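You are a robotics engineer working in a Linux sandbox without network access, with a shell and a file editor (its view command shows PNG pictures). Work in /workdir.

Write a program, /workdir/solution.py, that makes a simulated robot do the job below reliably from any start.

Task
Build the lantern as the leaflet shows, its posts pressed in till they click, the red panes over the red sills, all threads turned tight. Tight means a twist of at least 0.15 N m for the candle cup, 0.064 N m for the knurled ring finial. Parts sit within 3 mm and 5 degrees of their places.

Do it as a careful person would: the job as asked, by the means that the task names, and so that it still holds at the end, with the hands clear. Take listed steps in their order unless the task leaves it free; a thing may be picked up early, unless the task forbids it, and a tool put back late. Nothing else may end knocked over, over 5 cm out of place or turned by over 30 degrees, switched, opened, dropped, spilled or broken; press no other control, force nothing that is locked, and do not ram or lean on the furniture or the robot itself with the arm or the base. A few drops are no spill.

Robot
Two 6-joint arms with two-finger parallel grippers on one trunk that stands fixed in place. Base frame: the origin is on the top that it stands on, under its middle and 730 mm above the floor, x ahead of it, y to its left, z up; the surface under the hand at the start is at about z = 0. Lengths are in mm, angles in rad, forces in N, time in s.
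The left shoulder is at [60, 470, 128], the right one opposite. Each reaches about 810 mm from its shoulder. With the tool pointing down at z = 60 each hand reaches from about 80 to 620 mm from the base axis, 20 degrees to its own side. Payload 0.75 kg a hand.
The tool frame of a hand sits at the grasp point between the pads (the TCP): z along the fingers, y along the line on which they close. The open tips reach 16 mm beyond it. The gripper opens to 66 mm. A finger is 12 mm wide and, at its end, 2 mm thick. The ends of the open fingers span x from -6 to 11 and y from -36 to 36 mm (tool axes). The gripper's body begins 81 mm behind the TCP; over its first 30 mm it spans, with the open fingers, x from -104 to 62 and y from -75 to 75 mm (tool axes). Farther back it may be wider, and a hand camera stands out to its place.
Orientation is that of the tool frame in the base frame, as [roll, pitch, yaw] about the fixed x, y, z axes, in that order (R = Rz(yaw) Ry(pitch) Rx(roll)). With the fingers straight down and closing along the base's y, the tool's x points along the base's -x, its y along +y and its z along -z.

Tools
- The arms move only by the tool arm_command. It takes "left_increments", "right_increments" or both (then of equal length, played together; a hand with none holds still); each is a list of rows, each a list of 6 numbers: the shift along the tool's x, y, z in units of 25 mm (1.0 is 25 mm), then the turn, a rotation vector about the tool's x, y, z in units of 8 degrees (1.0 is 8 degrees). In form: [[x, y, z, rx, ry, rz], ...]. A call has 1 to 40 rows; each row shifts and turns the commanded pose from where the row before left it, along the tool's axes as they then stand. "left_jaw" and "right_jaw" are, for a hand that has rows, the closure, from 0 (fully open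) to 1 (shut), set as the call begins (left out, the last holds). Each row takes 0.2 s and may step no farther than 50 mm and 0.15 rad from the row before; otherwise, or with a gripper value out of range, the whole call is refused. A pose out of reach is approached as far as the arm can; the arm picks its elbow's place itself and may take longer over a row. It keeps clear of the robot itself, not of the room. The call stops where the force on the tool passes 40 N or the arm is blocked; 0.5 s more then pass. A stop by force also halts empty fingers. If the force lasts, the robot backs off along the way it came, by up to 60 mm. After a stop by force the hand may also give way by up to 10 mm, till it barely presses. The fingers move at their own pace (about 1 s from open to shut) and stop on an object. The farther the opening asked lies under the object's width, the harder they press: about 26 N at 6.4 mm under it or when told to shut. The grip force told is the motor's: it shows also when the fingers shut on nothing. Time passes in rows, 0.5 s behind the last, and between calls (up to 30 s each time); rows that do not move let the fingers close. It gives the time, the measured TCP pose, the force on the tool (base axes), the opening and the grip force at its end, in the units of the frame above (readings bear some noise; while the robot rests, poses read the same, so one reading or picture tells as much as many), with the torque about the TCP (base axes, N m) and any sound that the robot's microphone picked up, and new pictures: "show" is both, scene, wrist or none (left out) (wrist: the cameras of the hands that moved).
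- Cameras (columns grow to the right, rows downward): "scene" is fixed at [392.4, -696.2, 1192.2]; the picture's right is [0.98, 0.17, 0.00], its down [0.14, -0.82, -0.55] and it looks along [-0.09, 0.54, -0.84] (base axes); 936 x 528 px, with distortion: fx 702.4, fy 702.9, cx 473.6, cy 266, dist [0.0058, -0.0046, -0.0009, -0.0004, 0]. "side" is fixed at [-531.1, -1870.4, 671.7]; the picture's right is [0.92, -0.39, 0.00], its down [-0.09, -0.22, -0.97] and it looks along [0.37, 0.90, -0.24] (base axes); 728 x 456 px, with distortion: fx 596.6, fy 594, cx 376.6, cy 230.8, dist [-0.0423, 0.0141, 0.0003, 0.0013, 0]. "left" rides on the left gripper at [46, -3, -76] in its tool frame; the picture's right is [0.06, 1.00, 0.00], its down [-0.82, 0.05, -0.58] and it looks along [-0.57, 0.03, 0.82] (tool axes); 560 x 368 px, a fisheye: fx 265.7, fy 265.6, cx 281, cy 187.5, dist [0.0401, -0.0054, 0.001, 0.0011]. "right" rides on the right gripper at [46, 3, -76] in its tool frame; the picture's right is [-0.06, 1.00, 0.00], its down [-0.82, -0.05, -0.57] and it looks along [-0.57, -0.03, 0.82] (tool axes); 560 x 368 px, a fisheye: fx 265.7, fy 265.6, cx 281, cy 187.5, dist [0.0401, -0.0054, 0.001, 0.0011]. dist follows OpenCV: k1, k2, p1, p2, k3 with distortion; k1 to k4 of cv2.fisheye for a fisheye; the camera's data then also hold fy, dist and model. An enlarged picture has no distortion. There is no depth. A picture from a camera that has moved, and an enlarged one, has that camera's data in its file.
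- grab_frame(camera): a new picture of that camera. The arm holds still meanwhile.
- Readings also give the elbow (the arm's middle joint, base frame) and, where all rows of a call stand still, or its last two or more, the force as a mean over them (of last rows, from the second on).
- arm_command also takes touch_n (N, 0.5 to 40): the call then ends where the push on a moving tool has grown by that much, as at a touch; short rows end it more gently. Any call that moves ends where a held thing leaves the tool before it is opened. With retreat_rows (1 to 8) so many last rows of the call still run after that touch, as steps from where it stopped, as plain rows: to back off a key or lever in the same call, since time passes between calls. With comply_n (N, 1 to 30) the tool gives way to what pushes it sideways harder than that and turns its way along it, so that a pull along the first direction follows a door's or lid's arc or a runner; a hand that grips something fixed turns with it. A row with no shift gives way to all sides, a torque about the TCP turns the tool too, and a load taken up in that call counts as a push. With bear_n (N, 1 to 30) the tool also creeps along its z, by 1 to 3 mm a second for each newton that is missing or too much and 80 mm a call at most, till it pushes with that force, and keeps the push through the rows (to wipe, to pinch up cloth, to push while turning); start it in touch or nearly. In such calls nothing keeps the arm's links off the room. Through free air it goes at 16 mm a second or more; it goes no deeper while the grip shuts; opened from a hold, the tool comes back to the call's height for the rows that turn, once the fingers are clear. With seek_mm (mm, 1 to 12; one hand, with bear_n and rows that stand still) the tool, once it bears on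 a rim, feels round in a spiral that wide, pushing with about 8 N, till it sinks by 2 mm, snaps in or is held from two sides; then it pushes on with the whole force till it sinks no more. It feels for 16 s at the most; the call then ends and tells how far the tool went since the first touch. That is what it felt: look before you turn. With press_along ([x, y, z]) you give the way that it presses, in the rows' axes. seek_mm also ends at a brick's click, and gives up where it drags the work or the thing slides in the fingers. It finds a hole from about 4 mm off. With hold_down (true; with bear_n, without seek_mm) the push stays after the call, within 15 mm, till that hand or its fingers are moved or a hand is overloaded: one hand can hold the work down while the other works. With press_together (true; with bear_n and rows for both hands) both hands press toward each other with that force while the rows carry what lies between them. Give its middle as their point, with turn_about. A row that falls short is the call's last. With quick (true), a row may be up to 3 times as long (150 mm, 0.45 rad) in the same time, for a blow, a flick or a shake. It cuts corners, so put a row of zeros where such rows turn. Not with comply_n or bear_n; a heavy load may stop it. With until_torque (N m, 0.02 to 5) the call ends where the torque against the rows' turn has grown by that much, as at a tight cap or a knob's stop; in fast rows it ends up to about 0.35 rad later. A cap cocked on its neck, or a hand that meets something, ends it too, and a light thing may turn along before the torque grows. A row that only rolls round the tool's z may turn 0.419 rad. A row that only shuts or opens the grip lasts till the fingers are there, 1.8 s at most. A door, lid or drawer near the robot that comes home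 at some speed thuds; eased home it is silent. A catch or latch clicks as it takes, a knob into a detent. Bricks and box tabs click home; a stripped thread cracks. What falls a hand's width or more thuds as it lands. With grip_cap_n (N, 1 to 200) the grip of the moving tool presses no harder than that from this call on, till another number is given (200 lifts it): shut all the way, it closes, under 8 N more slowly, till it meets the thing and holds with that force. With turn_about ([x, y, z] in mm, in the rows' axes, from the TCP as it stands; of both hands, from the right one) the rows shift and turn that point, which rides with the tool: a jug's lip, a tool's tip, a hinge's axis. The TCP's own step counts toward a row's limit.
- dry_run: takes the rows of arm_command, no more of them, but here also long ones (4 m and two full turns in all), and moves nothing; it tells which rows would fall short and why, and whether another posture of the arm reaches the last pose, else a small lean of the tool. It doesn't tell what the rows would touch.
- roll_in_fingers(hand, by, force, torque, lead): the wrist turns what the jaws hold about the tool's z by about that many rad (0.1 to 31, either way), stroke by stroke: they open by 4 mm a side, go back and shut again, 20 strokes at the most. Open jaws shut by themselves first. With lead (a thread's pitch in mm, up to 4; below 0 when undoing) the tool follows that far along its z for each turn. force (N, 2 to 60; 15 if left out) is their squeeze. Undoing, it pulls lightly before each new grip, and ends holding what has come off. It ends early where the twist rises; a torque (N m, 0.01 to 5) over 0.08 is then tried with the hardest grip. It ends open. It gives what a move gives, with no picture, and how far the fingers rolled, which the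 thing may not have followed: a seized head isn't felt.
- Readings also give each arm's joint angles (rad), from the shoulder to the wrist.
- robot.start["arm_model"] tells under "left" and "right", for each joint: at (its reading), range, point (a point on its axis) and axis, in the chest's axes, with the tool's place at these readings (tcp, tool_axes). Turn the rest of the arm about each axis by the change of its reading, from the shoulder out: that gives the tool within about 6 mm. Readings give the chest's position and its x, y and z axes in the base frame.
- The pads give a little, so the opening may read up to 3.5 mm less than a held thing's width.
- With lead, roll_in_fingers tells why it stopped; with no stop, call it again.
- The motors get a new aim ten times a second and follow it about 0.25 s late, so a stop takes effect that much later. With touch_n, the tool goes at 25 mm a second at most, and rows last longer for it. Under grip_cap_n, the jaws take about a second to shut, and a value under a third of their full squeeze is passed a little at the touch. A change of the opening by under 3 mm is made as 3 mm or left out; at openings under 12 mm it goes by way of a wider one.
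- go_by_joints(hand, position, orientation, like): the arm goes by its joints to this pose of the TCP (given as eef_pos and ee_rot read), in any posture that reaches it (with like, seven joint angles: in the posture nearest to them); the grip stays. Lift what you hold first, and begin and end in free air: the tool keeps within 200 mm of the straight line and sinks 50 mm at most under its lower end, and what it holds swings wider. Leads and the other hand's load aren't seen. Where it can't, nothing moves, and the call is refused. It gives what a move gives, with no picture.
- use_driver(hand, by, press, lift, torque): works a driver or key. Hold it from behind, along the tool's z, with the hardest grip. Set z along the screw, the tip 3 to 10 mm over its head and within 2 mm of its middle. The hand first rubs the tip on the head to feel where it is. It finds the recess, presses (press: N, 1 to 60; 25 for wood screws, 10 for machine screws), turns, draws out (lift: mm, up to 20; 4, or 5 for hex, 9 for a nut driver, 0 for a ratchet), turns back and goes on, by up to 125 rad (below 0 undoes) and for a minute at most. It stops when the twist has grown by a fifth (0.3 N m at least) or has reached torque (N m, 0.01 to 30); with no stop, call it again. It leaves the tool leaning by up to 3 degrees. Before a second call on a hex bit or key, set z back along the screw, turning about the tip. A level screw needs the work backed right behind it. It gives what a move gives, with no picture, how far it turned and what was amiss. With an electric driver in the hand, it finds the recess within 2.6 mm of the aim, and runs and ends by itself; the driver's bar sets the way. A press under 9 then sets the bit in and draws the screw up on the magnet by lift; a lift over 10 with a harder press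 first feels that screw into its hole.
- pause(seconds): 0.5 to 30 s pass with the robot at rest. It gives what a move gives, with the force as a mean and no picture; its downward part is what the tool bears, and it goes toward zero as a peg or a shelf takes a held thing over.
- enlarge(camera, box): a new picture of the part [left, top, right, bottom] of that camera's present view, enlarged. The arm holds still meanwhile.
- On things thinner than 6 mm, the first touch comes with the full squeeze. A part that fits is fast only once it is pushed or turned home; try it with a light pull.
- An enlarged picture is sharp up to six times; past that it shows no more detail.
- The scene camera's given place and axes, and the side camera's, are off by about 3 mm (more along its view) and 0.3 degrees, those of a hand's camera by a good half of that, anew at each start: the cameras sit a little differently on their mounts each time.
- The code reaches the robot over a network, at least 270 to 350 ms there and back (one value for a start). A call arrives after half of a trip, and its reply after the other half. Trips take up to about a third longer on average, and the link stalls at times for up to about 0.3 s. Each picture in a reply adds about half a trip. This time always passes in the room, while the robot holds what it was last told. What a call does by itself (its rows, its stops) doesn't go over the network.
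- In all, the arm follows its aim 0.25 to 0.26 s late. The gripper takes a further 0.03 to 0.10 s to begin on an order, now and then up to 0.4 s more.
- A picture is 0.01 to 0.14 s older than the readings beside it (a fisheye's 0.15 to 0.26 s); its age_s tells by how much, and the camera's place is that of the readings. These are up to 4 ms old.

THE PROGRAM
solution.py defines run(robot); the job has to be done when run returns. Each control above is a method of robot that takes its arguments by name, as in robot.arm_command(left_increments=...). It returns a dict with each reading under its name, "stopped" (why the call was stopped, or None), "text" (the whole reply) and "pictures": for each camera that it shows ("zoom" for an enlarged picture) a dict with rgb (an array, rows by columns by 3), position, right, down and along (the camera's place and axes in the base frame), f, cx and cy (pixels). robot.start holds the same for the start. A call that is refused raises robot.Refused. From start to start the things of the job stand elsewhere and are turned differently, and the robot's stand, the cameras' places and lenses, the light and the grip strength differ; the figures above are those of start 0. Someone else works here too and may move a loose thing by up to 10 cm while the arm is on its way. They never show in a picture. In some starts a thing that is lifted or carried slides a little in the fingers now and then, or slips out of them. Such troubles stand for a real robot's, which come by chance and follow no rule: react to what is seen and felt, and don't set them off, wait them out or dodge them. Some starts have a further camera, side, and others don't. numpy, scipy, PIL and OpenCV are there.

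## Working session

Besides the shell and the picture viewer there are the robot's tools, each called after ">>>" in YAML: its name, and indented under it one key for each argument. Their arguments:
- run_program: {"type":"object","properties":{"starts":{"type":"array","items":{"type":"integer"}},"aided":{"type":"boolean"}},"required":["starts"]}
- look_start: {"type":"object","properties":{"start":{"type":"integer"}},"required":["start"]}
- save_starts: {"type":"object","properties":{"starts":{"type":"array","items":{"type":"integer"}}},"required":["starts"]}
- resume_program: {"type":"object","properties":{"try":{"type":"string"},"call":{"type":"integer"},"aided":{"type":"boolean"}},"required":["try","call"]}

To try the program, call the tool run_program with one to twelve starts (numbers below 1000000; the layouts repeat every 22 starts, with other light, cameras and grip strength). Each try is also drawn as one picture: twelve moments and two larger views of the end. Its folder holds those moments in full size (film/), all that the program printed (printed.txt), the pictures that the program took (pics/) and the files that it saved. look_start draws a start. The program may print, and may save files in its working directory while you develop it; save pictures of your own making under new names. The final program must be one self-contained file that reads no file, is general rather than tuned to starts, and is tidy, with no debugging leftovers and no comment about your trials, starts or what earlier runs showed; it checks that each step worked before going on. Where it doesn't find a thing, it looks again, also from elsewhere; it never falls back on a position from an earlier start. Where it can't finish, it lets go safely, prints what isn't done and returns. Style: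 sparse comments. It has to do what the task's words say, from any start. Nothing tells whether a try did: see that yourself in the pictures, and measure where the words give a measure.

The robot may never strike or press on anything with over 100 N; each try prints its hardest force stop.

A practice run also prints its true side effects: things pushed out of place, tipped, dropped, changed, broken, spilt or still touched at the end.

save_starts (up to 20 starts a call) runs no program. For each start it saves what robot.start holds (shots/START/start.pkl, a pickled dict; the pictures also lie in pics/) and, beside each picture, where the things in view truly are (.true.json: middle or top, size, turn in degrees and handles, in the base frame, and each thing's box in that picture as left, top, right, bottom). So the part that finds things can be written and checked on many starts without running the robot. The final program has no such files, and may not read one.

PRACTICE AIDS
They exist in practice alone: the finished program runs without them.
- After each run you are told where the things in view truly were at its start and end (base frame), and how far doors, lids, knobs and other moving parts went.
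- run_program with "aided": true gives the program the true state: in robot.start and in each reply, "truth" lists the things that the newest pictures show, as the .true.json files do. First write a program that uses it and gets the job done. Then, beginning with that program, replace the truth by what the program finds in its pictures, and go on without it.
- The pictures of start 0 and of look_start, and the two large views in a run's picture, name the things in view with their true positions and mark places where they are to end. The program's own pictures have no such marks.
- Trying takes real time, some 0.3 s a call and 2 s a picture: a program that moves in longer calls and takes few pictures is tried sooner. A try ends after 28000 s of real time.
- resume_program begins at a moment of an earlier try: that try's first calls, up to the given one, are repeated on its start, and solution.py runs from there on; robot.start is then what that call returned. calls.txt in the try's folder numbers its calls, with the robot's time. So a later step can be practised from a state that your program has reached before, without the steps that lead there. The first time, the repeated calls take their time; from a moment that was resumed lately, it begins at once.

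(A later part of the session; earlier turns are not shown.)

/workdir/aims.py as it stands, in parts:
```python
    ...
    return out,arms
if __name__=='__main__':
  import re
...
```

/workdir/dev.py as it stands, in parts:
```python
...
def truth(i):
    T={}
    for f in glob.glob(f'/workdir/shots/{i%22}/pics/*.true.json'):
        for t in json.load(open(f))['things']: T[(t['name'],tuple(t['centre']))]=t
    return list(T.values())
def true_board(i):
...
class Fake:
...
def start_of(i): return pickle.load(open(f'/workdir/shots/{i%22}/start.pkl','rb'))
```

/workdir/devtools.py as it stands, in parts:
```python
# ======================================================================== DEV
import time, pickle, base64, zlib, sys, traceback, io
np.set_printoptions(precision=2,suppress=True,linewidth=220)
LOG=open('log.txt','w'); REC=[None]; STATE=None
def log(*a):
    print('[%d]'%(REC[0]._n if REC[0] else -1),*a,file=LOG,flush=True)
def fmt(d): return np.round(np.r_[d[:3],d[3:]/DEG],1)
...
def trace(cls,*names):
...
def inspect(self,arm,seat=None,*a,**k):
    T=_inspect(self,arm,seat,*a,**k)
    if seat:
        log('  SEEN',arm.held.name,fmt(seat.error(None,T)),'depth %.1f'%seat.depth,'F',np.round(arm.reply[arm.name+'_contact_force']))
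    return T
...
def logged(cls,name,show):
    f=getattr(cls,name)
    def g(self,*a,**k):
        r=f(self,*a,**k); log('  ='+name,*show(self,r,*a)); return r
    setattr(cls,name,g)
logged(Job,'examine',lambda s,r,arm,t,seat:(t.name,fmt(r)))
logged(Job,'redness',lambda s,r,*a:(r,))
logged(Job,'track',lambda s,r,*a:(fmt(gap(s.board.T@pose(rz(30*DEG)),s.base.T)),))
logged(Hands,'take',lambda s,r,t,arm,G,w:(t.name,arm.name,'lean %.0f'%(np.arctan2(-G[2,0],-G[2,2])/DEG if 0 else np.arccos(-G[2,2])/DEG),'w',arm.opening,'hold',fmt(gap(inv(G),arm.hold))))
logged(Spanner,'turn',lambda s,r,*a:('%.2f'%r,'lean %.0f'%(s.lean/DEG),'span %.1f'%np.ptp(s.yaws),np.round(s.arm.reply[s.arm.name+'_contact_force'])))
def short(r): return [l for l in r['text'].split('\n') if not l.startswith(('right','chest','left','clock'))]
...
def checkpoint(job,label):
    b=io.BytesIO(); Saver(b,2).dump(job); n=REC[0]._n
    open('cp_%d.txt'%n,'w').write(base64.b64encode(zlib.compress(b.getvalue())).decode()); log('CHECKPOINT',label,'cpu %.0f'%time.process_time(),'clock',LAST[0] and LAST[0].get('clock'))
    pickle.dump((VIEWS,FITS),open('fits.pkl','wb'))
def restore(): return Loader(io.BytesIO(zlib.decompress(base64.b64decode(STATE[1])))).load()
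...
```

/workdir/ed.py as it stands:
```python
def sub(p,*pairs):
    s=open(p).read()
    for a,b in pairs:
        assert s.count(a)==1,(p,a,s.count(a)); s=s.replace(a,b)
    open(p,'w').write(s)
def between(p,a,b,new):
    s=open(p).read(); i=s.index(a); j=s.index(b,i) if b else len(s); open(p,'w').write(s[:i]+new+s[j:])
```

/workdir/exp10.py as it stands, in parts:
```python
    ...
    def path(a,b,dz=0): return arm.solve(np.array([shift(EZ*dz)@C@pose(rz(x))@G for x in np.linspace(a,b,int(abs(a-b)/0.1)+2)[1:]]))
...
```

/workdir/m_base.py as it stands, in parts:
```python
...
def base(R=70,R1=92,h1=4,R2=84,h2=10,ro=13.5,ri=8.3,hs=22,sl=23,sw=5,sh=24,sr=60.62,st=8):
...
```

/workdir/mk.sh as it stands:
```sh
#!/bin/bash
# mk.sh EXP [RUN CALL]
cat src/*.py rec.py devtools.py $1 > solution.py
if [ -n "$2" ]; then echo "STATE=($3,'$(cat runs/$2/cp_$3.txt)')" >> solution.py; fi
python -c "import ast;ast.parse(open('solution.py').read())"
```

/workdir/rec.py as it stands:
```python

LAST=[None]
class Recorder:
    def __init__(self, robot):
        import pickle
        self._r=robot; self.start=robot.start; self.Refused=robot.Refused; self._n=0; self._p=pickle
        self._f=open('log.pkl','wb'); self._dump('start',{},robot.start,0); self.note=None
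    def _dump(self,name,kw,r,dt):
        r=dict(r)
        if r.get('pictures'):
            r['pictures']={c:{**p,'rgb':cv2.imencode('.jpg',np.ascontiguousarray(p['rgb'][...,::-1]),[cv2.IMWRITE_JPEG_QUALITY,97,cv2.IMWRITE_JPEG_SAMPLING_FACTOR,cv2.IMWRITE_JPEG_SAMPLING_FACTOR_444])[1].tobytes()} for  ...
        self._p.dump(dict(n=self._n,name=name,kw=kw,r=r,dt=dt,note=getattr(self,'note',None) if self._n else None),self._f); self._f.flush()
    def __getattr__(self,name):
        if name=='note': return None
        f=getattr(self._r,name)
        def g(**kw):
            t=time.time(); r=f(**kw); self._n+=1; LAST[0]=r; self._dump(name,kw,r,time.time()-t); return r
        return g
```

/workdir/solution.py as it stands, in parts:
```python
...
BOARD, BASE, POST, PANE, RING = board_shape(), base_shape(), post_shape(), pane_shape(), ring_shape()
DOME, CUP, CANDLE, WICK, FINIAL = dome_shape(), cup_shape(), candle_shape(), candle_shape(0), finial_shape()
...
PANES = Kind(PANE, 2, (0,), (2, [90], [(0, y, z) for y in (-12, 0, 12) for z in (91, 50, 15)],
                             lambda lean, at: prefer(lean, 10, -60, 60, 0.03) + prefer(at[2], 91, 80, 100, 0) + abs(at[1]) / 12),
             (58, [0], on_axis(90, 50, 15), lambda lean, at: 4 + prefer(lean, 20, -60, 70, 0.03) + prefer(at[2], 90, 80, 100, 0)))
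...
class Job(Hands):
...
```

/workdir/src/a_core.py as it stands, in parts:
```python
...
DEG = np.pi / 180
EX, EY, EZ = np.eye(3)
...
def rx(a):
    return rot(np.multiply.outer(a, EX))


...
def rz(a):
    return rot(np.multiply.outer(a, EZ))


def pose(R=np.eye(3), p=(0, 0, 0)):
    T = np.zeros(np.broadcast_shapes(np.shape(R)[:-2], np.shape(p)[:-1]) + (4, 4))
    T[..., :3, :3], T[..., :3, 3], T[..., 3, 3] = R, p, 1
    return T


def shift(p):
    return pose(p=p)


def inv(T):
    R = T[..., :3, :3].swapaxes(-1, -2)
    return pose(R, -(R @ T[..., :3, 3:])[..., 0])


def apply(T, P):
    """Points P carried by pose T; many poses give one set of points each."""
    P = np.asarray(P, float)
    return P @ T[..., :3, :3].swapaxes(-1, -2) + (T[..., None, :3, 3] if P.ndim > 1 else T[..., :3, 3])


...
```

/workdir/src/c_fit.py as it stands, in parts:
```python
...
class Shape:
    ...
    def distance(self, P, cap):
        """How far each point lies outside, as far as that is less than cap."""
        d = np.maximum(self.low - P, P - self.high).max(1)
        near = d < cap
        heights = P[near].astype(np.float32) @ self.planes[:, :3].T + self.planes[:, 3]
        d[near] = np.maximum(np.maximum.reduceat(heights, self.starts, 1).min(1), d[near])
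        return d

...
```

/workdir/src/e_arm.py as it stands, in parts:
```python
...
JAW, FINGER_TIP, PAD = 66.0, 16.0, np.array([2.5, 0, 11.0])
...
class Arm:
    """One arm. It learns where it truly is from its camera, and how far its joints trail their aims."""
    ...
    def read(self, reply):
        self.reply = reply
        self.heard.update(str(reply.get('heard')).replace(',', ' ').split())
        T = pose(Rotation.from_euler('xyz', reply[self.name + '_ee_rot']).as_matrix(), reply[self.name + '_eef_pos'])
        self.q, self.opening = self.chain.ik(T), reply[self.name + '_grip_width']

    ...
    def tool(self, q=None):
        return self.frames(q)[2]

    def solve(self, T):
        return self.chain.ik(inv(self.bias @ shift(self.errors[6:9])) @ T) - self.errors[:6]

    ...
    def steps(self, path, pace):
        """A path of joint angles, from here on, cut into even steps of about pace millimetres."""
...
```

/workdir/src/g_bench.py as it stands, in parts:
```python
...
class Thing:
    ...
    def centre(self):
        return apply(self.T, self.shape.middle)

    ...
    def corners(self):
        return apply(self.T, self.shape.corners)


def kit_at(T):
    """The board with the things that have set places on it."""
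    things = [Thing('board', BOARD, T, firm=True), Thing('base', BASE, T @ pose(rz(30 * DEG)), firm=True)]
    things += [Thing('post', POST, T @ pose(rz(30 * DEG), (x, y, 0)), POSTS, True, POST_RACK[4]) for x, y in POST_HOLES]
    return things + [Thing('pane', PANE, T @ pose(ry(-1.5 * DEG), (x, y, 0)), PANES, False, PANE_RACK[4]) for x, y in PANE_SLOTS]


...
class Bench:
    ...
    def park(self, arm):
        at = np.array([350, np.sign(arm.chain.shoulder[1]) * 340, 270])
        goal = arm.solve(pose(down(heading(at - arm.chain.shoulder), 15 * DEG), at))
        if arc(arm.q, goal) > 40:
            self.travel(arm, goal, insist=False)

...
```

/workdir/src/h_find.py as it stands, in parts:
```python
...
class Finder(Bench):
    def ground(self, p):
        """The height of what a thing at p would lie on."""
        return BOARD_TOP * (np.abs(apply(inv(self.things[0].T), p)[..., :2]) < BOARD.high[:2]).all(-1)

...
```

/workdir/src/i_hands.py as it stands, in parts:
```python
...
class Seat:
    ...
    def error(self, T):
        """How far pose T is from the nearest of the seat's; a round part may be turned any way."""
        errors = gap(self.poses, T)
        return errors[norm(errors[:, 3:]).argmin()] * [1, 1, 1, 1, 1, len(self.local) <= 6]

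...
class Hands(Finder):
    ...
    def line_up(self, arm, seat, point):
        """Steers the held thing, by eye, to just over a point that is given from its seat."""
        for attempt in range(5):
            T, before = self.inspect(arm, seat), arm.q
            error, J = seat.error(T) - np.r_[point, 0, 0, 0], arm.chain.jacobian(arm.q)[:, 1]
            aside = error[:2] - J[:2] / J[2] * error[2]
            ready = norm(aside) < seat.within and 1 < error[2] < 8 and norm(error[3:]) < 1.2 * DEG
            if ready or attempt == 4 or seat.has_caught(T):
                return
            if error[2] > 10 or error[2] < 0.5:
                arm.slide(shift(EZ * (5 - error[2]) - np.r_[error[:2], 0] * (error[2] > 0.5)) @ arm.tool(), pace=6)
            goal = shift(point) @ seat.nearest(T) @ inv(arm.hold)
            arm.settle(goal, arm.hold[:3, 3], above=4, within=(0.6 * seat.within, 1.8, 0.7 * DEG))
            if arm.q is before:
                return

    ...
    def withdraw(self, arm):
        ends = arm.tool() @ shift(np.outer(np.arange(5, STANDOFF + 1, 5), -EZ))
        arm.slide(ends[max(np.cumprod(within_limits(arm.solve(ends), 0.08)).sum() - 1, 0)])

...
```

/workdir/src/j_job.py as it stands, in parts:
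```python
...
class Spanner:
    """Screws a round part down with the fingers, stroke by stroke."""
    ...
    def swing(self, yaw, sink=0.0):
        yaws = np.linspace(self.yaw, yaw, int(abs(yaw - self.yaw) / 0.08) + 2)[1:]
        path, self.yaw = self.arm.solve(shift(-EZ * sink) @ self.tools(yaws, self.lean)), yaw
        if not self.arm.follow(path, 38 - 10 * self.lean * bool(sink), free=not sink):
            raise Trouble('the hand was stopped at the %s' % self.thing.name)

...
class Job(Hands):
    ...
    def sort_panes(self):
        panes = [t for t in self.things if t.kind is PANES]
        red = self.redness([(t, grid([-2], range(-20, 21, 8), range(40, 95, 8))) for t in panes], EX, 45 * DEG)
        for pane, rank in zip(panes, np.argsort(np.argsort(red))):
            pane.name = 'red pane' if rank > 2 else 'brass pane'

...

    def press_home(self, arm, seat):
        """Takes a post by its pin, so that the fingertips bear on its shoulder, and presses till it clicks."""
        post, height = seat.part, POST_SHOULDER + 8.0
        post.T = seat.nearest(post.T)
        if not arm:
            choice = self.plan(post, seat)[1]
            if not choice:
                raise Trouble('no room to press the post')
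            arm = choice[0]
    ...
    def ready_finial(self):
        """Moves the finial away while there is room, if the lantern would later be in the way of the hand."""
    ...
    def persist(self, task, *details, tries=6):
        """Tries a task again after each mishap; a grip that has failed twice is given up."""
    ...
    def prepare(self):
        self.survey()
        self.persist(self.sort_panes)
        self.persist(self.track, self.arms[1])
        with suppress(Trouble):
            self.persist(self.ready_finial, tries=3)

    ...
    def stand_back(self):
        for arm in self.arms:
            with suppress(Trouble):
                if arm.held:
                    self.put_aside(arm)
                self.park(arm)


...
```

```bash
cd /workdir && cat > /tmp/e2.py <<'EOF'
from ed import *
sub('src/e_arm.py',("str(reply.get('heard')).replace","(reply.get('heard') or '').replace"))
sub('devtools.py',
("seat.error(None,T)","seat.error(T)"),
("logged(Job,'examine',lambda s,r,arm,t,seat:(t.name,fmt(r)))\n","""trace(Job,'verify','sight_in','recover_part','face_wick','press_home','bear_down','screw_down','mount','sort_panes','sort_sills','ready_finial','track')
trace(Hands,'approach','put_aside','free','withdraw'); trace(Finder,'search','confirm'); trace(Spanner,'tighten')
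logged(Job,'sight_in',lambda s,r,t,seat,*a:(t.name,r,t.T is not None and fmt(seat.error(t.T))))
logged(Spanner,'measure',lambda s,r,*a:('%.2f'%r,))
logged(Spanner,'feel',lambda s,r,*a:('%.2f'%r,))
logged(Arm,'grip',lambda s,r,*a:(s.name,a,s.opening))
"""),
("s.board.T@pose","s.things[0].T@pose"),
("(np.arctan2(-G[2,0],-G[2,2])/DEG if 0 else np.arccos(-G[2,2])/DEG)","(np.arccos(np.clip(-G[2,2],-1,1))/DEG)"),
("'span %.1f'%np.ptp(s.yaws),","'span %.1f'%np.ptp(s.yaws),'w',s.arm.opening,"),
("'clock',LAST[0] and LAST[0].get('clock'))","'real %.0f'%(time.time()-T0),'rss',resource.getrusage(0).ru_maxrss//1024)"),
("import time, pickle,","import resource, time, pickle,"),
("REC=[None]; STATE=None","REC=[None]; STATE=None; T0=time.time()"),
)
sub('rec.py',("            t=time.time(); r=f(**kw);","            t=time.time()\n            if t-T0>LIMIT: raise TimeoutError('time')\n            r=f(**kw);"))
EOF
PYTHONPATH=. python /tmp/e2.py
cat > exp12.py <<'EOF'

STOP=99; LIMIT=8400
_sills=Job.sort_sills
Job.sort_sills=lambda s:_sills(s) if s.first_red is None else None
_mount=Job.mount; MIS=[]
def mount(s,*a):
    try: return _mount(s,*a)
    except Trouble as e: MIS.append('%d:%s'%(REC[0]._n,str(e).replace('the ',''))); raise
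Job.mount=mount
def body(robot):
    failed=[]
    if STATE: j=restore()
    else:
        j=Job(robot); j.done=0; j.prepare()
        for t in j.loose: log('FOUND',t.name,None if t.T is None else (t.centre.round(),round(np.arccos(np.clip(t.T[2,2],-1,1))/DEG)))
        checkpoint(j,'survey')
    try:
        for k,step in enumerate(j.steps()):
            if j.done<=k<STOP:
                if step[0]=='candle' and failed: continue
                log('STEP',k,step[0])
                try: j.persist(j.mount,*step)
                except Trouble as e:
                    failed.append(step[0]); log('FAILED',step[0],e); j.stand_back()
                    if len(failed)>1 or step[0] in ('post','crown ring','dome'): break
                j.done=k+1; checkpoint(j,step[0])
        j.stand_back()
    finally: print('FAILED' if failed else 'OK',failed,j.done,'; '.join(MIS))
EOF
cat > sim.py <<'EOF'
"""kinematic dry run of the whole job, with perfect sight"""
from dev import *
def state(i):
    j=Job(Fake(start_of(i))); B=true_board(i); j.things=kit_at(B)+j.loose; j.base=j.things[1]; th=truth(i); rng=np.random.default_rng(i)
    for thing,name in zip(j.loose,('dome','ring','candle','cup','finial')):
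        tr=[t for t in th if t['name'].endswith(name)]; kind=thing.kind
        if tr: t=tr[0]; c=np.array(t['centre']); R=rz(t['yaw']*DEG if name!='candle' else rng.uniform(0,7))@rx(t.get('tilt',0)*DEG)
        else: c=apply(B,[rng.uniform(-220,-110),rng.uniform(-140,120),12]); R=rz(rng.uniform(0,7))@rx(103*DEG)
        if name=='ring': R=B[:3,:3]@rz(30*DEG)
        T=pose(R,c-R@kind.shape.middle); T[2,3]=max(j.ground(c),3*(name=='dome'))-(kind.shape.corners@R[2]).min(); thing.T=T
    j.base.placed=True; j.first_red=0
    for k,t in enumerate(j.things[8:14]): t.name=['red pane','brass pane'][k>2]
    return j
class Refused(Exception): pass
Fake.Refused=Refused
def follow(self,path,pace=26,push=None,jaw=None,**k):
    self.q=np.array(path[-1]); self.opening=self.opening if jaw is None else jaw
    if push is not None: self.heard.add('snap')
    return True
def settle(self,T,point=PAD,above=0,**k): self.q=self.solve(shift(EZ*above)@T); return True
def grip(self,o,f=200): self.opening=o if o else W[0]-1.5 if sys._getframe(1).f_code.co_name!='press_home' else 5
def dip(self,d): self.q=self.solve(shift(-EZ*d)@self.tool())
Arm.follow,Arm.settle,Arm.grip,Arm.dip=follow,settle,grip,dip; W=[0]; OUT=[]
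class F:
    def __init__(s,T): s.T=T; s.score=s.proof=.9; s.count=99
Bench.look=lambda s,*a,**k:F(np.eye(4)); Hands.refit=lambda s,t,*a,**k:F(t.T); Hands.inspect=lambda s,arm,seat=None:arm.tool()@arm.hold
Job.track=Job.face_wick=Job.sort_sills=lambda s,*a:None
_take=Hands.take
def take(s,t,arm,G,w): W[0]=w; OUT.append('%s%d%s'%(arm.name[0],round(np.arccos(np.clip(-G[2,2],-1,1))/DEG),'e'*(w in(58,28.4)))); _take(s,t,arm,G,w)
Hands.take=take
def tighten(sp,tw): OUT.append('(%s%d/%.1f)'%(sp.arm.name[0],round(sp.lean/DEG),np.ptp(sp.yaws))); sp.swing(sp.yaws[-1]); sp.job.withdraw(sp.arm)
Spanner.tighten=tighten
_lg=Hands.let_go
def let_go(s,arm):
    if arm.held.kind is PANES: OUT.append('v%d'%((arm.tool()@arm.hold)[2,3]-33.8))
    return _lg(s,arm)
Hands.let_go=let_go
if __name__=='__main__':
  for i in map(int,sys.argv[1:]):
    j=state(i); OUT.clear(); t0=time.time()
    try:
        j.ready_finial(); OUT.append('%.0fs'%(time.time()-t0))
        for step in j.steps(): OUT.append('|'); j.mount(*step)
        for a in j.arms: j.park(a)
    except Trouble as e:
        import traceback; OUT.append('TROUBLE %s %s'%(e,[f.name for f in traceback.extract_tb(e.__traceback__)][1:]))
    print('%2d'%i,' '.join(OUT).replace(' | ','|'),'%.0fs'%(time.time()-t0),flush=True)
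EOF
export OMP_NUM_THREADS=1 OPENBLAS_NUM_THREADS=1; ./mk.sh exp12.py; (python sim.py $(seq 0 10) > o1.txt 2>&1 & python sim.py $(seq 11 21) > o2.txt 2>&1; wait); cat o1.txt o2.txt
```

```text
 0 0s|l20 (l0/4.8)|r30|l20|l20|l20|l20|l20|l20|l20 v0|l50 v5|l30 v0|l50 v11|r40 v0|r60 v10|l0|l20|l90 (l0/4.8) 15s
 1 r100 9s|l0 (l0/4.8)|r50|l20|l20|l20|l20|l20|l20|l40 v0|r60 v11|r30 v0|r40 v0|r20 v0|r40 v0|l0|l20|l90 (l40/2.4) 29s
 2 0s|l10 (l0/4.8)|r60|l20|l20|l20|l20|l20|l20|l30 v0|l50 v5|r30 v0|r50 v5|r30 v0|r50 v5|l0|l20|l90 (l20/2.6) 14s
 3 0s|l10 (r0/4.8)|r10|l30|l30|l20|l20|l20|l20|r20 v0|l50 v5|r20 v0|r40 v0|r20 v0|r30 v0|l0|l30|l60 (r30/2.2) 17s
 4 0s|l10 (l0/4.8)|r70|l20|l20|l20|l20|l20|l20|l30 v0|l50 v11|r30 v0|r50 v5|r30 v0|r40 v0|l0|l20|l80 (l20/2.4) 14s
 5 l110 11s|l10 (l0/4.8)|r20|l20|l20|l20|l20|l20|l20|l40 v0|l60 v10|r30 v0|r50 v5|r30 v0|r50 v5|l0|l20|r80 (l20/2.2) 29s
 6 0s|l30 (l0/4.8)|r50|l20|l20|l20|l20|l20|l30|l40 v0|r60 v11|r20 v0|r40 v0|r20 v0|r40 v0|l0|l20|r80 (l30/2.6) 27s
 7 l100 8s|l30 (l0/4.8)|r20|l20|l20|l20|l20|l20|l20|l30 v0|l50 v11|r30 v0|r50 v5|r30 v0|r50 v5|l0|l20|r70 (l20/2.4) 28s
 8 0s|l0 (l0/4.8)|r60|l20|l20|l20|l20|l20|l20|l30 v0|l50 v11|l40 v0|r60 v10|r40 v0|r50 v5|l0|l20|l70 (l20/2.8) 18s
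 9 r100e 9s|l20 (l0/4.8)|r20|l20|l20|l20|l20|l20|l20|l30 v0|l50 v11|r30 v0|r60 v10|r30 v0|r50 v5|l0|l20|r70 (l20/2.6) 23s
10 l110 12s|l10 (l0/4.8)|r20|l20|l20|l20|l20|l20|l20|l30 v0|l50 v5|l30 v0|l60 v10|r40 v0|r60 v10|l0|l20|r90 (l0/4.8) 28s
11 TROUBLE no way to grip the finial ['ready_finial', 'lay_out'] 33s
12 l90 11s|l10 (l0/4.8)|r10|l20|l20|l20|l20|l20|l20|l30 v0|l50 v5|r20 v0|r50 v5|r30 v0|r40 v0|l0|l20|l70 (l0/4.8) 30s
13 l110 12s|l0 (l0/4.8)|r20|l20|l20|l20|l20|l20|l20|l40 v8|l30 v0|r30 v0|r50 v5|r30 v0|r50 v5|l0|l20|l70 (l10/3.0) 29s
14 TROUBLE no way to grip the finial ['ready_finial', 'lay_out'] 32s
15 r100 9s|l20 (l0/4.8)|r60|l20|l20|l20|l20|l20|l20|l40 v0|l60 v10|r30 v0|r50 v5|r30 v0|r50 v5|l0|l20|l80 (l20/2.4) 31s
16 r130 8s|l0 (l0/4.8)|r20|l20|l20|l20|l20|l20|l20|l30 v0|l50 v5|l30 v0|r50 v5|r30 v0|r50 v5|l0|l20|r70 (l0/4.8) 22s
17 0s|l0 (l0/4.8)|r60|l20|l20|l20|l20|l20|l20|l40 v0|l60 v10|r30 v0|r50 v5|r30 v0|r50 v5|l0|l20|l70 (l20/2.4) 16s
18 r100 10s|l10 (l0/4.8)|r20|l20|l20|l20|l20|l20|l20|l40 v0|r40 v0|r20 v0|r40 v0|r20 v0|r40 v0|l0|l20|r70 (l30/2.4) 25s
19 r90 9s|l10 (l0/4.8)|r20|l20|l20|l20|l20|l20|l20|l30 v0|l50 v5|r30 v0|r50 v5|r30 v0|r50 v5|l0|l20|r70 (l20/2.6) 21s
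20 TROUBLE no way to grip the finial ['ready_finial', 'lay_out'] 31s
21 0s|l0 (l0/4.8)|r20|l20|l20|l20|l20|l20|l20|l40 v0|l60 v10|r30 v0|r50 v5|r30 v0|r40 v0|l0|l20|l80 (l30/2.4) 18s
```

```bash
cd /workdir && export OMP_NUM_THREADS=1 OPENBLAS_NUM_THREADS=1; cat > /tmp/q.py <<'EOF'
from sim import *
for i in (9,11,14,20):
    j=state(i); f=j.finial; B=j.things[0].T
    c=apply(inv(B),f.corners); print(i,apply(inv(B),f.centre),(inv(B)@f.T)[:3,2],c.min(0),c.max(0),BOARD.distance(apply(inv(B)@f.T,FINIAL.points),50).min())
EOF
PYTHONPATH=. python /tmp/q.py; grep -h "FOUND finial" runs/01[2-6]*/log.txt
```

```text
[37] FOUND finial None
[29] FOUND finial None
[31] FOUND finial None
[31] FOUND finial None
[42] FOUND finial None
[25] FOUND finial (array([175.,  88.,  11.]), 105)
[31] FOUND finial (array([248.,   8.,  22.]), 103)
[22] FOUND finial (array([175.,  34.,  13.]), 105)
[82] FOUND finial (array([140., 172.,  14.]), 93)
[23] FOUND finial (array([174., -74.,  10.]), 104)Traceback (most recent call last):
  File "/tmp/q.py", line 1, in <module>
    from sim import *
  File "/workdir/sim.py", line 2, in <module>
    from dev import *
  File "/workdir/dev.py", line 3, in <module>
    for _f in sorted(glob.glob('/workdir/src/*.py')): exec(compile(open(_f).read(),_f,'exec'))
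                                                      ~~~~^^^^^^^^^^^^^^^^^^^^^^^^^^^^^^^^^^^^
  File "/workdir/src/a_core.py", line 3, in <module>
    import cv2
ModuleNotFoundError: No module named 'cv2'
```

```bash
cd /workdir && export OMP_NUM_THREADS=1 OPENBLAS_NUM_THREADS=1; python - < /tmp/q.py
```

```text
9 [-188.45   16.82   -0.23] [-0.76 -0.62 -0.22] [-206.74   -0.22  -10.  ] [-165.05   38.91   15.91] 0.050415554958476605
11 [-165.08   16.39   -0.23] [ 0.22 -0.95 -0.22] [-181.44   -3.2   -10.  ] [-150.14   39.77   15.91] -4.493988037109375
14 [-180.3    42.71   -0.23] [-0.21 -0.95 -0.22] [-195.14   23.05  -10.  ] [-164.18   66.06   15.91] 0.09979266400492293
20 [-169.27 -108.35   -0.23] [-0.45  0.86 -0.22] [-185.44 -132.28  -10.  ] [-149.25  -89.3    15.91] -4.947103023529053
```

>>> run_program:
  starts: [22,23,24,25,26,27,28,29,30,31,32,33]

```text
start 22: the simulator could not run this start; take another

start 23: the simulator could not run this start; take another

start 24: the simulator could not run this start; take another

start 25: the simulator could not run this start; take another

start 26: the simulator could not run this start; take another

start 27: the simulator could not run this start; take another

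start 28: the simulator could not run this start; take another

start 29: the program did not end by itself; ended at 19 s after 10 calls; force stops 0; side effects: none; picture: runs/017_start29/film.png
truly, at the start (base frame, mm): red glass pane middle [273.0, -142.0, 60.0], turned -93.0 degrees; brass flower panel middle [268.0, -231.0, 60.0], turned -93.0 degrees; red glass pane middle [348.0, -146.0, 60.0], turned -93.0 degrees; brass flower panel middle [343.0, -236.0, 60.0], turned -93.0 degrees; red glass pane middle [423.0, -150.0, 60.0], turned -93.0 degrees; brass flower panel middle [418.0, -240.0, 60.0], turned -93.0 degrees; pillar candle middle [205.0, -374.0, 23.0], turned 59.0 degrees; crown ring middle [463.0, 227.0, 15.0], turned -93.0 degrees; lantern dome middle [507.0, 455.0, 57.0], turned 92.0 degrees; fluted post middle [270.0, 224.0, 73.0], turned -93.0 degrees; fluted post middle [273.0, 284.0, 73.0], turned -93.0 degrees; fluted post middle [276.0, 344.0, 73.0], turned -93.0 degrees; fluted post middle [335.0, 221.0, 73.0], turned -93.0 degrees; fluted post middle [338.0, 281.0, 73.0], turned -93.0 degrees; fluted post middle [341.0, 340.0, 73.0], turned -93.0 degrees; candle cup middle [220.0, 460.0, 18.0], turned 18.0 degrees
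truly, at the end (base frame, mm): red glass pane middle [273.0, -142.0, 60.0], turned -93.0 degrees; brass flower panel middle [268.0, -231.0, 60.0], turned -93.0 degrees; red glass pane middle [348.0, -146.0, 60.0], turned -93.0 degrees; brass flower panel middle [343.0, -236.0, 60.0], turned -93.0 degrees; red glass pane middle [423.0, -150.0, 60.0], turned -93.0 degrees; brass flower panel middle [418.0, -240.0, 60.0], turned -93.0 degrees; pillar candle middle [205.0, -374.0, 23.0], turned 59.0 degrees; crown ring middle [463.0, 227.0, 15.0], turned -93.0 degrees; lantern dome middle [507.0, 455.0, 57.0], turned 92.0 degrees; fluted post middle [270.0, 224.0, 73.0], turned -93.0 degrees; fluted post middle [273.0, 284.0, 73.0], turned -93.0 degrees; fluted post middle [276.0, 344.0, 73.0], turned -93.0 degrees; fluted post middle [335.0, 221.0, 73.0], turned -93.0 degrees; fluted post middle [338.0, 281.0, 73.0], turned -93.0 degrees; fluted post middle [341.0, 340.0, 73.0], turned -93.0 degrees; candle cup middle [220.0, 460.0, 18.0], turned 18.0 degrees

start 30: the program ran to its end; ended at 2820 s after 1315 calls; force stops 0; side effects: none; picture: runs/017_start30/film.png
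truly, at the start (base frame, mm): red glass pane middle [303.0, -132.0, 60.0], turned -85.0 degrees; brass flower panel middle [311.0, -222.0, 60.0], turned -85.0 degrees; red glass pane middle [378.0, -126.0, 60.0], turned -85.0 degrees; brass flower panel middle [386.0, -215.0, 60.0], turned -85.0 degrees; red glass pane middle [453.0, -119.0, 60.0], turned -85.0 degrees; brass flower panel middle [461.0, -209.0, 60.0], turned -85.0 degrees; pillar candle middle [190.0, -285.0, 18.0], turned -81.0 degrees; crown ring middle [439.0, 259.0, 15.0], turned -85.0 degrees; lantern dome middle [525.0, 458.0, 53.0], turned 21.0 degrees; fluted post middle [248.0, 229.0, 73.0], turned -85.0 degrees; fluted post middle [243.0, 289.0, 73.0], turned -85.0 degrees; fluted post middle [238.0, 349.0, 73.0], turned -85.0 degrees; fluted post middle [313.0, 235.0, 73.0], turned -85.0 degrees; fluted post middle [308.0, 295.0, 73.0], turned -85.0 degrees; fluted post middle [303.0, 354.0, 73.0], turned -85.0 degrees; candle cup middle [209.0, 506.0, 15.0], turned 30.0 degrees
truly, at the end (base frame, mm): red glass pane middle [407.0, 128.0, 85.0], turned -28.0 degrees; brass flower panel middle [350.0, 23.0, 85.0], turned -28.0 degrees; red glass pane middle [409.0, 26.0, 85.0], turned -148.0 degrees; brass flower panel middle [437.0, 77.0, 85.0], turned -88.0 degrees; pillar candle middle [379.0, 75.0, 56.0], turned 103.0 degrees; crown ring middle [378.0, 75.0, 141.0], turned -88.0 degrees; lantern dome middle [378.0, 75.0, 185.0], turned -28.0 degrees; fluted post middle [321.0, 39.0, 82.0], turned -28.0 degrees; fluted post middle [318.0, 107.0, 82.0], turned 32.0 degrees; fluted post middle [376.0, 143.0, 82.0], turned -28.0 degrees; fluted post middle [381.0, 7.0, 82.0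], turned -148.0 degrees; fluted post middle [436.0, 112.0, 82.0], turned -28.0 degrees; fluted post middle [439.0, 44.0, 82.0], turned -87.0 degrees; candle cup middle [379.0, 75.0, 34.0], turned -88.0 degrees; knurled ring finial middle [378.0, 75.0, 251.0], turned 170.0 degrees; flannel middle [476.0, -542.0, 20.0], its own corners [[341.0, -509.0, 1.0], [395.0, -563.0, 1.0], [543.0, -628.0, 1.0], [528.0, -422.0, 1.0]], 29% lying open
OK [] 16 337:post does not sit in its place; 1061:dome does not go in; 1148:dome does not go in; 1309:hand was stopped at finial
increments': rows[:count].tolist()}, **options))
              ~~~~~~~~~~~~~~~~~~~~~~^^^^^^^^^^^^^^^^^^^^^^^^^^^^^^^^^^^^^^^^^^^^^^^^^^^^^^^^^^^^^^^^^
  File "solution.py", line 1949, in g
    if t-T0>LIMIT: raise TimeoutError('time')
                   ^^^^^^^^^^^^^^^^^^^^^^^^^^
TimeoutError: time

start 31: the program ran to its end; ended at 1757 s after 733 calls; force stops 0; side effects: none; picture: runs/017_start31/film.png
truly, at the start (base frame, mm): red glass pane middle [294.0, -136.0, 60.0], turned -87.0 degrees; brass flower panel middle [298.0, -225.0, 60.0], turned -87.0 degrees; red glass pane middle [369.0, -132.0, 60.0], turned -87.0 degrees; brass flower panel middle [373.0, -222.0, 60.0], turned -87.0 degrees; red glass pane middle [443.0, -128.0, 60.0], turned -87.0 degrees; brass flower panel middle [448.0, -218.0, 60.0], turned -87.0 degrees; pillar candle middle [244.0, -224.0, 33.0], turned -90.0 degrees; crown ring middle [445.0, 250.0, 15.0], turned -87.0 degrees; lantern dome middle [482.0, 469.0, 54.0], turned -38.0 degrees; fluted post middle [252.0, 228.0, 73.0], turned -87.0 degrees; fluted post middle [250.0, 288.0, 73.0], turned -87.0 degrees; fluted post middle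 [247.0, 348.0, 73.0], turned -87.0 degrees; fluted post middle [317.0, 231.0, 73.0], turned -87.0 degrees; fluted post middle [315.0, 291.0, 73.0], turned -87.0 degrees; fluted post middle [312.0, 351.0, 73.0], turned -87.0 degrees; candle cup middle [98.0, 316.0, 15.0], turned 128.0 degrees
truly, at the end (base frame, mm): red glass pane middle [389.0, 12.0, 85.0], turned -35.0 degrees; brass flower panel middle [456.0, 109.0, 85.0], turned -35.0 degrees; red glass pane middle [398.0, 113.0, 85.0], turned 25.0 degrees; brass flower panel middle [296.0, 24.0, 11.0], turned 1.0 degrees; red glass pane middle [442.0, -128.0, 60.0], turned -87.0 degrees; brass flower panel middle [448.0, 7.0, 85.0], turned -155.0 degrees; pillar candle middle [244.0, -224.0, 33.0], turned -90.0 degrees; crown ring middle [445.0, 250.0, 15.0], turned -87.0 degrees; lantern dome middle [482.0, 470.0, 54.0], turned -39.0 degrees; fluted post middle [361.0, 32.0, 82.0], turned -36.0 degrees; fluted post middle [429.0, 128.0, 82.0], turned -34.0 degrees; fluted post middle [367.0, 100.0, 82.0], turned -36.0 degrees; fluted post middle [478.0, 21.0, 82.0], turned -154.0 degrees; fluted post middle [484.0, 89.0, 82.0], turned -35.0 degrees; fluted post middle [417.0, -7.0, 82.0], turned -95.0 degrees; candle cup middle [423.0, 60.0, 34.0], turned 158.0 degrees
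FAILED ['candle cup', 'brass pane'] 12 148:hand was stopped at candle cup; 164:fingers slid off candle cup; 178:fingers slid off candle cup; 192:fingers slid off candle cup; 206:fingers slid off candle cup; 220:fingers slid off candle cup; 235:place for post is not where it was; 702:brass pane does not sit in its place; 712:fingers missed brass pane; 726:no way to grip brass pane; 729:no way to grip brass pane; 730:no way to grip brass pane; 731:no way to grip brass pane

start 32: the simulator could not run this start; take another

start 33: the simulator could not run this start; take another
```

```bash
cd /workdir; ls -la runs/017*; for d in runs/017*; do echo $d; tail -3 $d/log.txt | cut -c1-200; tail -3 $d/printed.txt | cut -c1-200; done; grep CHECKPOINT runs/017_start30/log.txt; dmesg 2>/dev/null | tail -20
```

```text
runs/017_start22:
total 2480
drwxr-xr-x  4 agent agent    4096 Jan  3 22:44 .
drwxr-xr-x 53 agent agent    4096 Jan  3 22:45 ..
drwxr-xr-x  2 agent agent    4096 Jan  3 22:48 .link
-rw-r--r--  1 agent agent 2415271 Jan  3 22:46 log.pkl
-rw-r--r--  1 agent agent    1563 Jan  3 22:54 log.txt
drwxr-xr-x  2 agent agent    4096 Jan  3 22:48 pics
-rw-r--r--  1 agent agent       0 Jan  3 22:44 printed.txt
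-rw-r--r--  1 agent agent   99667 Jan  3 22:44 solution.py

runs/017_start23:
total 2188
drwxr-xr-x  4 agent agent    4096 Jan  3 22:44 .
drwxr-xr-x 53 agent agent    4096 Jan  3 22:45 ..
drwxr-xr-x  2 agent agent    4096 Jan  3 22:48 .link
-rw-r--r--  1 agent agent 2116890 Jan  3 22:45 log.pkl
-rw-r--r--  1 agent agent     976 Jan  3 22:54 log.txt
drwxr-xr-x  2 agent agent    4096 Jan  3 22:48 pics
-rw-r--r--  1 agent agent       0 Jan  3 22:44 printed.txt
-rw-r--r--  1 agent agent   99667 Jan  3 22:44 solution.py

runs/017_start24:
total 1664
drwxr-xr-x  4 agent agent    4096 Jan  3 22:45 .
drwxr-xr-x 53 agent agent    4096 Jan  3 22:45 ..
drwxr-xr-x  2 agent agent    4096 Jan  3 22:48 .link
-rw-r--r--  1 agent agent 1580640 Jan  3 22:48 log.pkl
-rw-r--r--  1 agent agent     760 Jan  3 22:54 log.txt
drwxr-xr-x  2 agent agent    4096 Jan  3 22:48 pics
-rw-r--r--  1 agent agent       0 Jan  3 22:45 printed.txt
-rw-r--r--  1 agent agent   99667 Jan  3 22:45 solution.py

runs/017_start25:
total 1612
drwxr-xr-x  4 agent agent    4096 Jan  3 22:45 .
drwxr-xr-x 53 agent agent    4096 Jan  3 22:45 ..
drwxr-xr-x  2 agent agent    4096 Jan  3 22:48 .link
-rw-r--r--  1 agent agent 1524895 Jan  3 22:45 log.pkl
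-rw-r--r--  1 agent agent     690 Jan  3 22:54 log.txt
drwxr-xr-x  2 agent agent    4096 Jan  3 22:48 pics
-rw-r--r--  1 agent agent       0 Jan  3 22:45 printed.txt
-rw-r--r--  1 agent agent   99667 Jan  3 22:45 solution.py

runs/017_start26:
total 2292
drwxr-xr-x  4 agent agent    4096 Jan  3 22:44 .
drwxr-xr-x 53 agent agent    4096 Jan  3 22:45 ..
drwxr-xr-x  2 agent agent    4096 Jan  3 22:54 .link
-rw-r--r--  1 agent agent 2221885 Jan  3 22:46 log.pkl
-rw-r--r--  1 agent agent    1416 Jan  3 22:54 log.txt
drwxr-xr-x  2 agent agent    4096 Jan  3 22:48 pics
-rw-r--r--  1 agent agent       0 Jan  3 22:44 printed.txt
-rw-r--r--  1 agent agent   99667 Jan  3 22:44 solution.py

runs/017_start27:
total 1940
drwxr-xr-x  4 agent agent    4096 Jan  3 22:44 .
drwxr-xr-x 53 agent agent    4096 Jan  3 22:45 ..
drwxr-xr-x  2 agent agent    4096 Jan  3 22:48 .link
-rw-r--r--  1 agent agent 1862954 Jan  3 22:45 log.pkl
-rw-r--r--  1 agent agent     975 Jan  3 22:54 log.txt
drwxr-xr-x  2 agent agent    4096 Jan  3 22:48 pics
-rw-r--r--  1 agent agent       0 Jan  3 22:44 printed.txt
-rw-r--r--  1 agent agent   99667 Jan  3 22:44 solution.py

runs/017_start28:
total 1832
drwxr-xr-x  4 agent agent    4096 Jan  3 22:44 .
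drwxr-xr-x 53 agent agent    4096 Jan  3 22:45 ..
drwxr-xr-x  2 agent agent    4096 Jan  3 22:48 .link
-rw-r--r--  1 agent agent 1751033 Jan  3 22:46 log.pkl
-rw-r--r--  1 agent agent     832 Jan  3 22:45 log.txt
drwxr-xr-x  2 agent agent    4096 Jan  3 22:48 pics
-rw-r--r--  1 agent agent       0 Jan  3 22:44 printed.txt
-rw-r--r--  1 agent agent   99667 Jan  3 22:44 solution.py

runs/017_start29:
total 2976
drwxr-xr-x  4 agent agent    4096 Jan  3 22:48 .
drwxr-xr-x 53 agent agent    4096 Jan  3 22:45 ..
-rw-r--r--  1 agent agent     182 Jan  1  1970 calls.txt
drwxr-xr-x  2 agent agent    4096 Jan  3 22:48 film
-rw-r--r--  1 agent agent 1138971 Jan  1  1970 film.png
-rw-r--r--  1 agent agent 1772028 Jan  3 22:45 log.pkl
-rw-r--r--  1 agent agent     834 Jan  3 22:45 log.txt
drwxr-xr-x  2 agent agent    4096 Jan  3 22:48 pics
-rw-r--r--  1 agent agent       0 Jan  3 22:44 printed.txt
-rw-r--r--  1 agent agent   99667 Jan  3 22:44 solution.py

runs/017_start30:
total 69808
drwxr-xr-x  4 agent agent     4096 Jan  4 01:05 .
drwxr-xr-x 53 agent agent     4096 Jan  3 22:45 ..
-rw-r--r--  1 agent agent    31386 Jan  1  1970 calls.txt
-rw-r--r--  1 agent agent   127564 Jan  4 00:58 cp_1265.txt
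-rw-r--r--  1 agent agent    36812 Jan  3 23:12 cp_171.txt
-rw-r--r--  1 agent agent    43948 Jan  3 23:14 cp_201.txt
-rw-r--r--  1 agent agent    49384 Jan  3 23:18 cp_248.txt
-rw-r--r--  1 agent agent    54928 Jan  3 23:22 cp_288.txt
-rw-r--r--  1 agent agent    61700 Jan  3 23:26 cp_346.txt
-rw-r--r--  1 agent agent    66412 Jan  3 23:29 cp_383.txt
-rw-r--r--  1 agent agent    71060 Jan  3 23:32 cp_421.txt
-rw-r--r--  1 agent agent    74280 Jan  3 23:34 cp_460.txt
-rw-r--r--  1 agent agent    82916 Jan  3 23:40 cp_544.txt
-rw-r--r--  1 agent agent    89480 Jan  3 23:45 cp_605.txt
-rw-r--r--  1 agent agent    28684 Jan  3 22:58 cp_62.txt
-rw-r--r--  1 agent agent    96684 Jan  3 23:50 cp_676.txt
-rw-r--r--  1 agent agent   105200 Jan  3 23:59 cp_785.txt
-rw-r--r--  1 agent agent   109752 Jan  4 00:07 cp_885.txt
-rw-r--r--  1 agent agent   116976 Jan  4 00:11 cp_931.txt
-rw-r--r--  1 agent agent   122908 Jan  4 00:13 cp_962.txt
drwxr-xr-x  2 agent agent     4096 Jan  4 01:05 film
-rw-r--r--  1 agent agent  1577027 Jan  1  1970 film.png
-rw-r--r--  1 agent agent  1101568 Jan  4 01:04 fits.pkl
-rw-r--r--  1 agent agent 67069899 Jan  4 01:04 log.pkl
-rw-r--r--  1 agent agent   146488 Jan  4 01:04 log.txt
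drwxr-xr-x  2 agent agent    36864 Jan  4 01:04 pics
-rw-r--r--  1 agent agent      430 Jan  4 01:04 printed.txt
-rw-r--r--  1 agent agent    99667 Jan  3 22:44 solution.py

runs/017_start31:
total 34116
drwxr-xr-x  4 agent agent     4096 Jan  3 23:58 .
drwxr-xr-x 53 agent agent     4096 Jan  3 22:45 ..
-rw-r--r--  1 agent agent    17187 Jan  1  1970 calls.txt
-rw-r--r--  1 agent agent    44128 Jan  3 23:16 cp_223.txt
-rw-r--r--  1 agent agent    50600 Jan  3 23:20 cp_266.txt
-rw-r--r--  1 agent agent    54708 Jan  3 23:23 cp_301.txt
-rw-r--r--  1 agent agent    58880 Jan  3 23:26 cp_338.txt
-rw-r--r--  1 agent agent    63568 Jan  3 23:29 cp_378.txt
-rw-r--r--  1 agent agent    68204 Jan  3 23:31 cp_409.txt
-rw-r--r--  1 agent agent    71480 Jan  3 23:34 cp_446.txt
-rw-r--r--  1 agent agent    25720 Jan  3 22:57 cp_49.txt
-rw-r--r--  1 agent agent    78680 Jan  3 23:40 cp_520.txt
-rw-r--r--  1 agent agent    85292 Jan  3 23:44 cp_573.txt
-rw-r--r--  1 agent agent    92012 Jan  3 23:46 cp_605.txt
-rw-r--r--  1 agent agent    97820 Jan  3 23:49 cp_639.txt
drwxr-xr-x  2 agent agent     4096 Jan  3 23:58 film
-rw-r--r--  1 agent agent  1553088 Jan  1  1970 film.png
-rw-r--r--  1 agent agent   541446 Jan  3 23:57 fits.pkl
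-rw-r--r--  1 agent agent 31775501 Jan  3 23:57 log.pkl
-rw-r--r--  1 agent agent    76369 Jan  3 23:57 log.txt
drwxr-xr-x  2 agent agent    20480 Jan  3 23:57 pics
-rw-r--r--  1 agent agent      476 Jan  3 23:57 printed.txt
-rw-r--r--  1 agent agent    99667 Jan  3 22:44 solution.py

runs/017_start32:
total 1684
drwxr-xr-x  4 agent agent    4096 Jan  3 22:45 .
drwxr-xr-x 53 agent agent    4096 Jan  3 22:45 ..
drwxr-xr-x  2 agent agent    4096 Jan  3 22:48 .link
-rw-r--r--  1 agent agent 1599721 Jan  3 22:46 log.pkl
-rw-r--r--  1 agent agent     696 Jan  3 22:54 log.txt
drwxr-xr-x  2 agent agent    4096 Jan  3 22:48 pics
-rw-r--r--  1 agent agent       0 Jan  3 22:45 printed.txt
-rw-r--r--  1 agent agent   99667 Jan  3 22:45 solution.py

runs/017_start33:
total 1692
drwxr-xr-x  4 agent agent    4096 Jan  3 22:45 .
drwxr-xr-x 53 agent agent    4096 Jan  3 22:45 ..
drwxr-xr-x  2 agent agent    4096 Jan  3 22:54 .link
-rw-r--r--  1 agent agent 1606293 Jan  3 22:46 log.pkl
-rw-r--r--  1 agent agent     690 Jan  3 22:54 log.txt
drwxr-xr-x  2 agent agent    4096 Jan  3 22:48 pics
-rw-r--r--  1 agent agent       0 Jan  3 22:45 printed.txt
-rw-r--r--  1 agent agent   99667 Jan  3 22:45 solution.py
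runs/017_start22
[16] > confirm left dome 
[16] > vantage left   
[16] > travel left 
runs/017_start23
[9]    guesses candle 0.37/0.54[542, 392, 31] 0.36/0.52[592, 388, 18]
[10]    guesses candle 0.28/0.35[550, 382, 31] 0.25/0.34[544, 392, 27]
[11]    guesses candle 0.30/0.41[590, 388, 17] 0.25/0.38[590, 388, 17]
runs/017_start24
[7]    guesses crown ring 0.88/0.95[448, 238, 14] 0.88/0.93[447, 238, 14]
[8]    guesses crown ring 0.84/0.90[448, 239, 15] 0.83/0.90[448, 239, 15]
[9]    guesses crown ring 0.33/0.39[472, 485, 3] 0.22/0.29[458, 483, 5]
runs/017_start25
[7]    guesses dome 0.38/0.48[531, 381, 51] 0.29/0.49[539, 393, 55]
[7]    guesses crown ring 0.86/0.93[478, 148, 14] 0.82/0.88[478, 149, 16]
[8]    guesses crown ring 0.84/0.87[478, 149, 16] 0.84/0.87[479, 149, 16]
runs/017_start26
[14] > confirm left crown ring 
[14] > vantage left   
[14] > travel left 
runs/017_start27
[9]    guesses candle 0.45/0.68[381, 485, 22] 0.40/0.60[385, 493, 23]
[10]    guesses candle 0.23/0.39[383, 493, 17] 0.21/0.34[385, 492, 16]
[11]    guesses candle 0.25/0.31[375, 440, 30] 0.22/0.31[370, 454, 24]
runs/017_start28
[8]    guesses crown ring 0.90/0.95[428, 221, 15] 0.89/0.95[428, 221, 15]
[8]    guesses candle 0.29/0.58[380, 106, 27] 0.28/0.46[475, 429, 27]
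[8]    guesses candle cup 0.45/0.79[537, 123, 19] 0.37/0.71[390, 108, 30]
runs/017_start29
[8]    guesses crown ring 0.82/0.88[464, 235, 16] 0.81/0.88[464, 235, 16]
[9]    guesses crown ring 0.81/0.87[464, 235, 17] 0.80/0.87[464, 236, 17]
[9]    guesses candle 0.46/0.67[547, 468, 21] 0.37/0.57[503, 437, 28]
runs/017_start30
                   ^^^^^^^^^^^^^^^^^^^^^^^^^^
TimeoutError: time
[1315] cpu 278.009456265
                   ^^^^^^^^^^^^^^^^^^^^^^^^^^
TimeoutError: time

runs/017_start31
[731] > travel left 
[732] > travel right 
[733] cpu 191.848817615
FAILED ['candle cup', 'brass pane'] 12 148:hand was stopped at candle cup; 164:fingers slid off candle cup; 178:fingers slid off candle cup; 192:fingers slid off candle cup; 206:fingers slid off candl
runs/017_start32
[7]    guesses dome 0.31/0.42[371, 103, 62] 0.27/0.43[376, 102, 59]
[7]    guesses crown ring 0.63/0.74[444, 265, 16] 0.63/0.72[444, 266, 17]
[8]    guesses crown ring 0.58/0.68[445, 265, 15] 0.58/0.69[445, 265, 15]
runs/017_start33
[7]    guesses dome 0.36/0.42[402, 214, 62] 0.34/0.43[403, 212, 63]
[7]    guesses crown ring 0.84/0.91[406, 205, 14] 0.82/0.90[406, 206, 15]
[8]    guesses crown ring 0.87/0.91[406, 206, 16] 0.87/0.91[406, 206, 16]
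[62] CHECKPOINT survey cpu 103 real 828 rss 446
[171] CHECKPOINT candle cup cpu 109 real 1660 rss 446
[201] CHECKPOINT candle cpu 113 real 1787 rss 446
[248] CHECKPOINT post cpu 118 real 2024 rss 446
[288] CHECKPOINT post cpu 122 real 2240 rss 446
[346] CHECKPOINT post cpu 128 real 2491 rss 446
[383] CHECKPOINT post cpu 131 real 2669 rss 446
[421] CHECKPOINT post cpu 136 real 2844 rss 446
[460] CHECKPOINT post cpu 139 real 3013 rss 446
[544] CHECKPOINT red pane cpu 149 real 3378 rss 446
[605] CHECKPOINT brass pane cpu 156 real 3645 rss 446
[676] CHECKPOINT red pane cpu 164 real 3960 rss 446
[785] CHECKPOINT brass pane cpu 179 real 4465 rss 446
[885] CHECKPOINT red pane cpu 192 real 4951 rss 446
[931] CHECKPOINT brass pane cpu 199 real 5188 rss 446
[962] CHECKPOINT crown ring cpu 204 real 5348 rss 446
[1265] CHECKPOINT dome cpu 259 real 8053 rss 446
```

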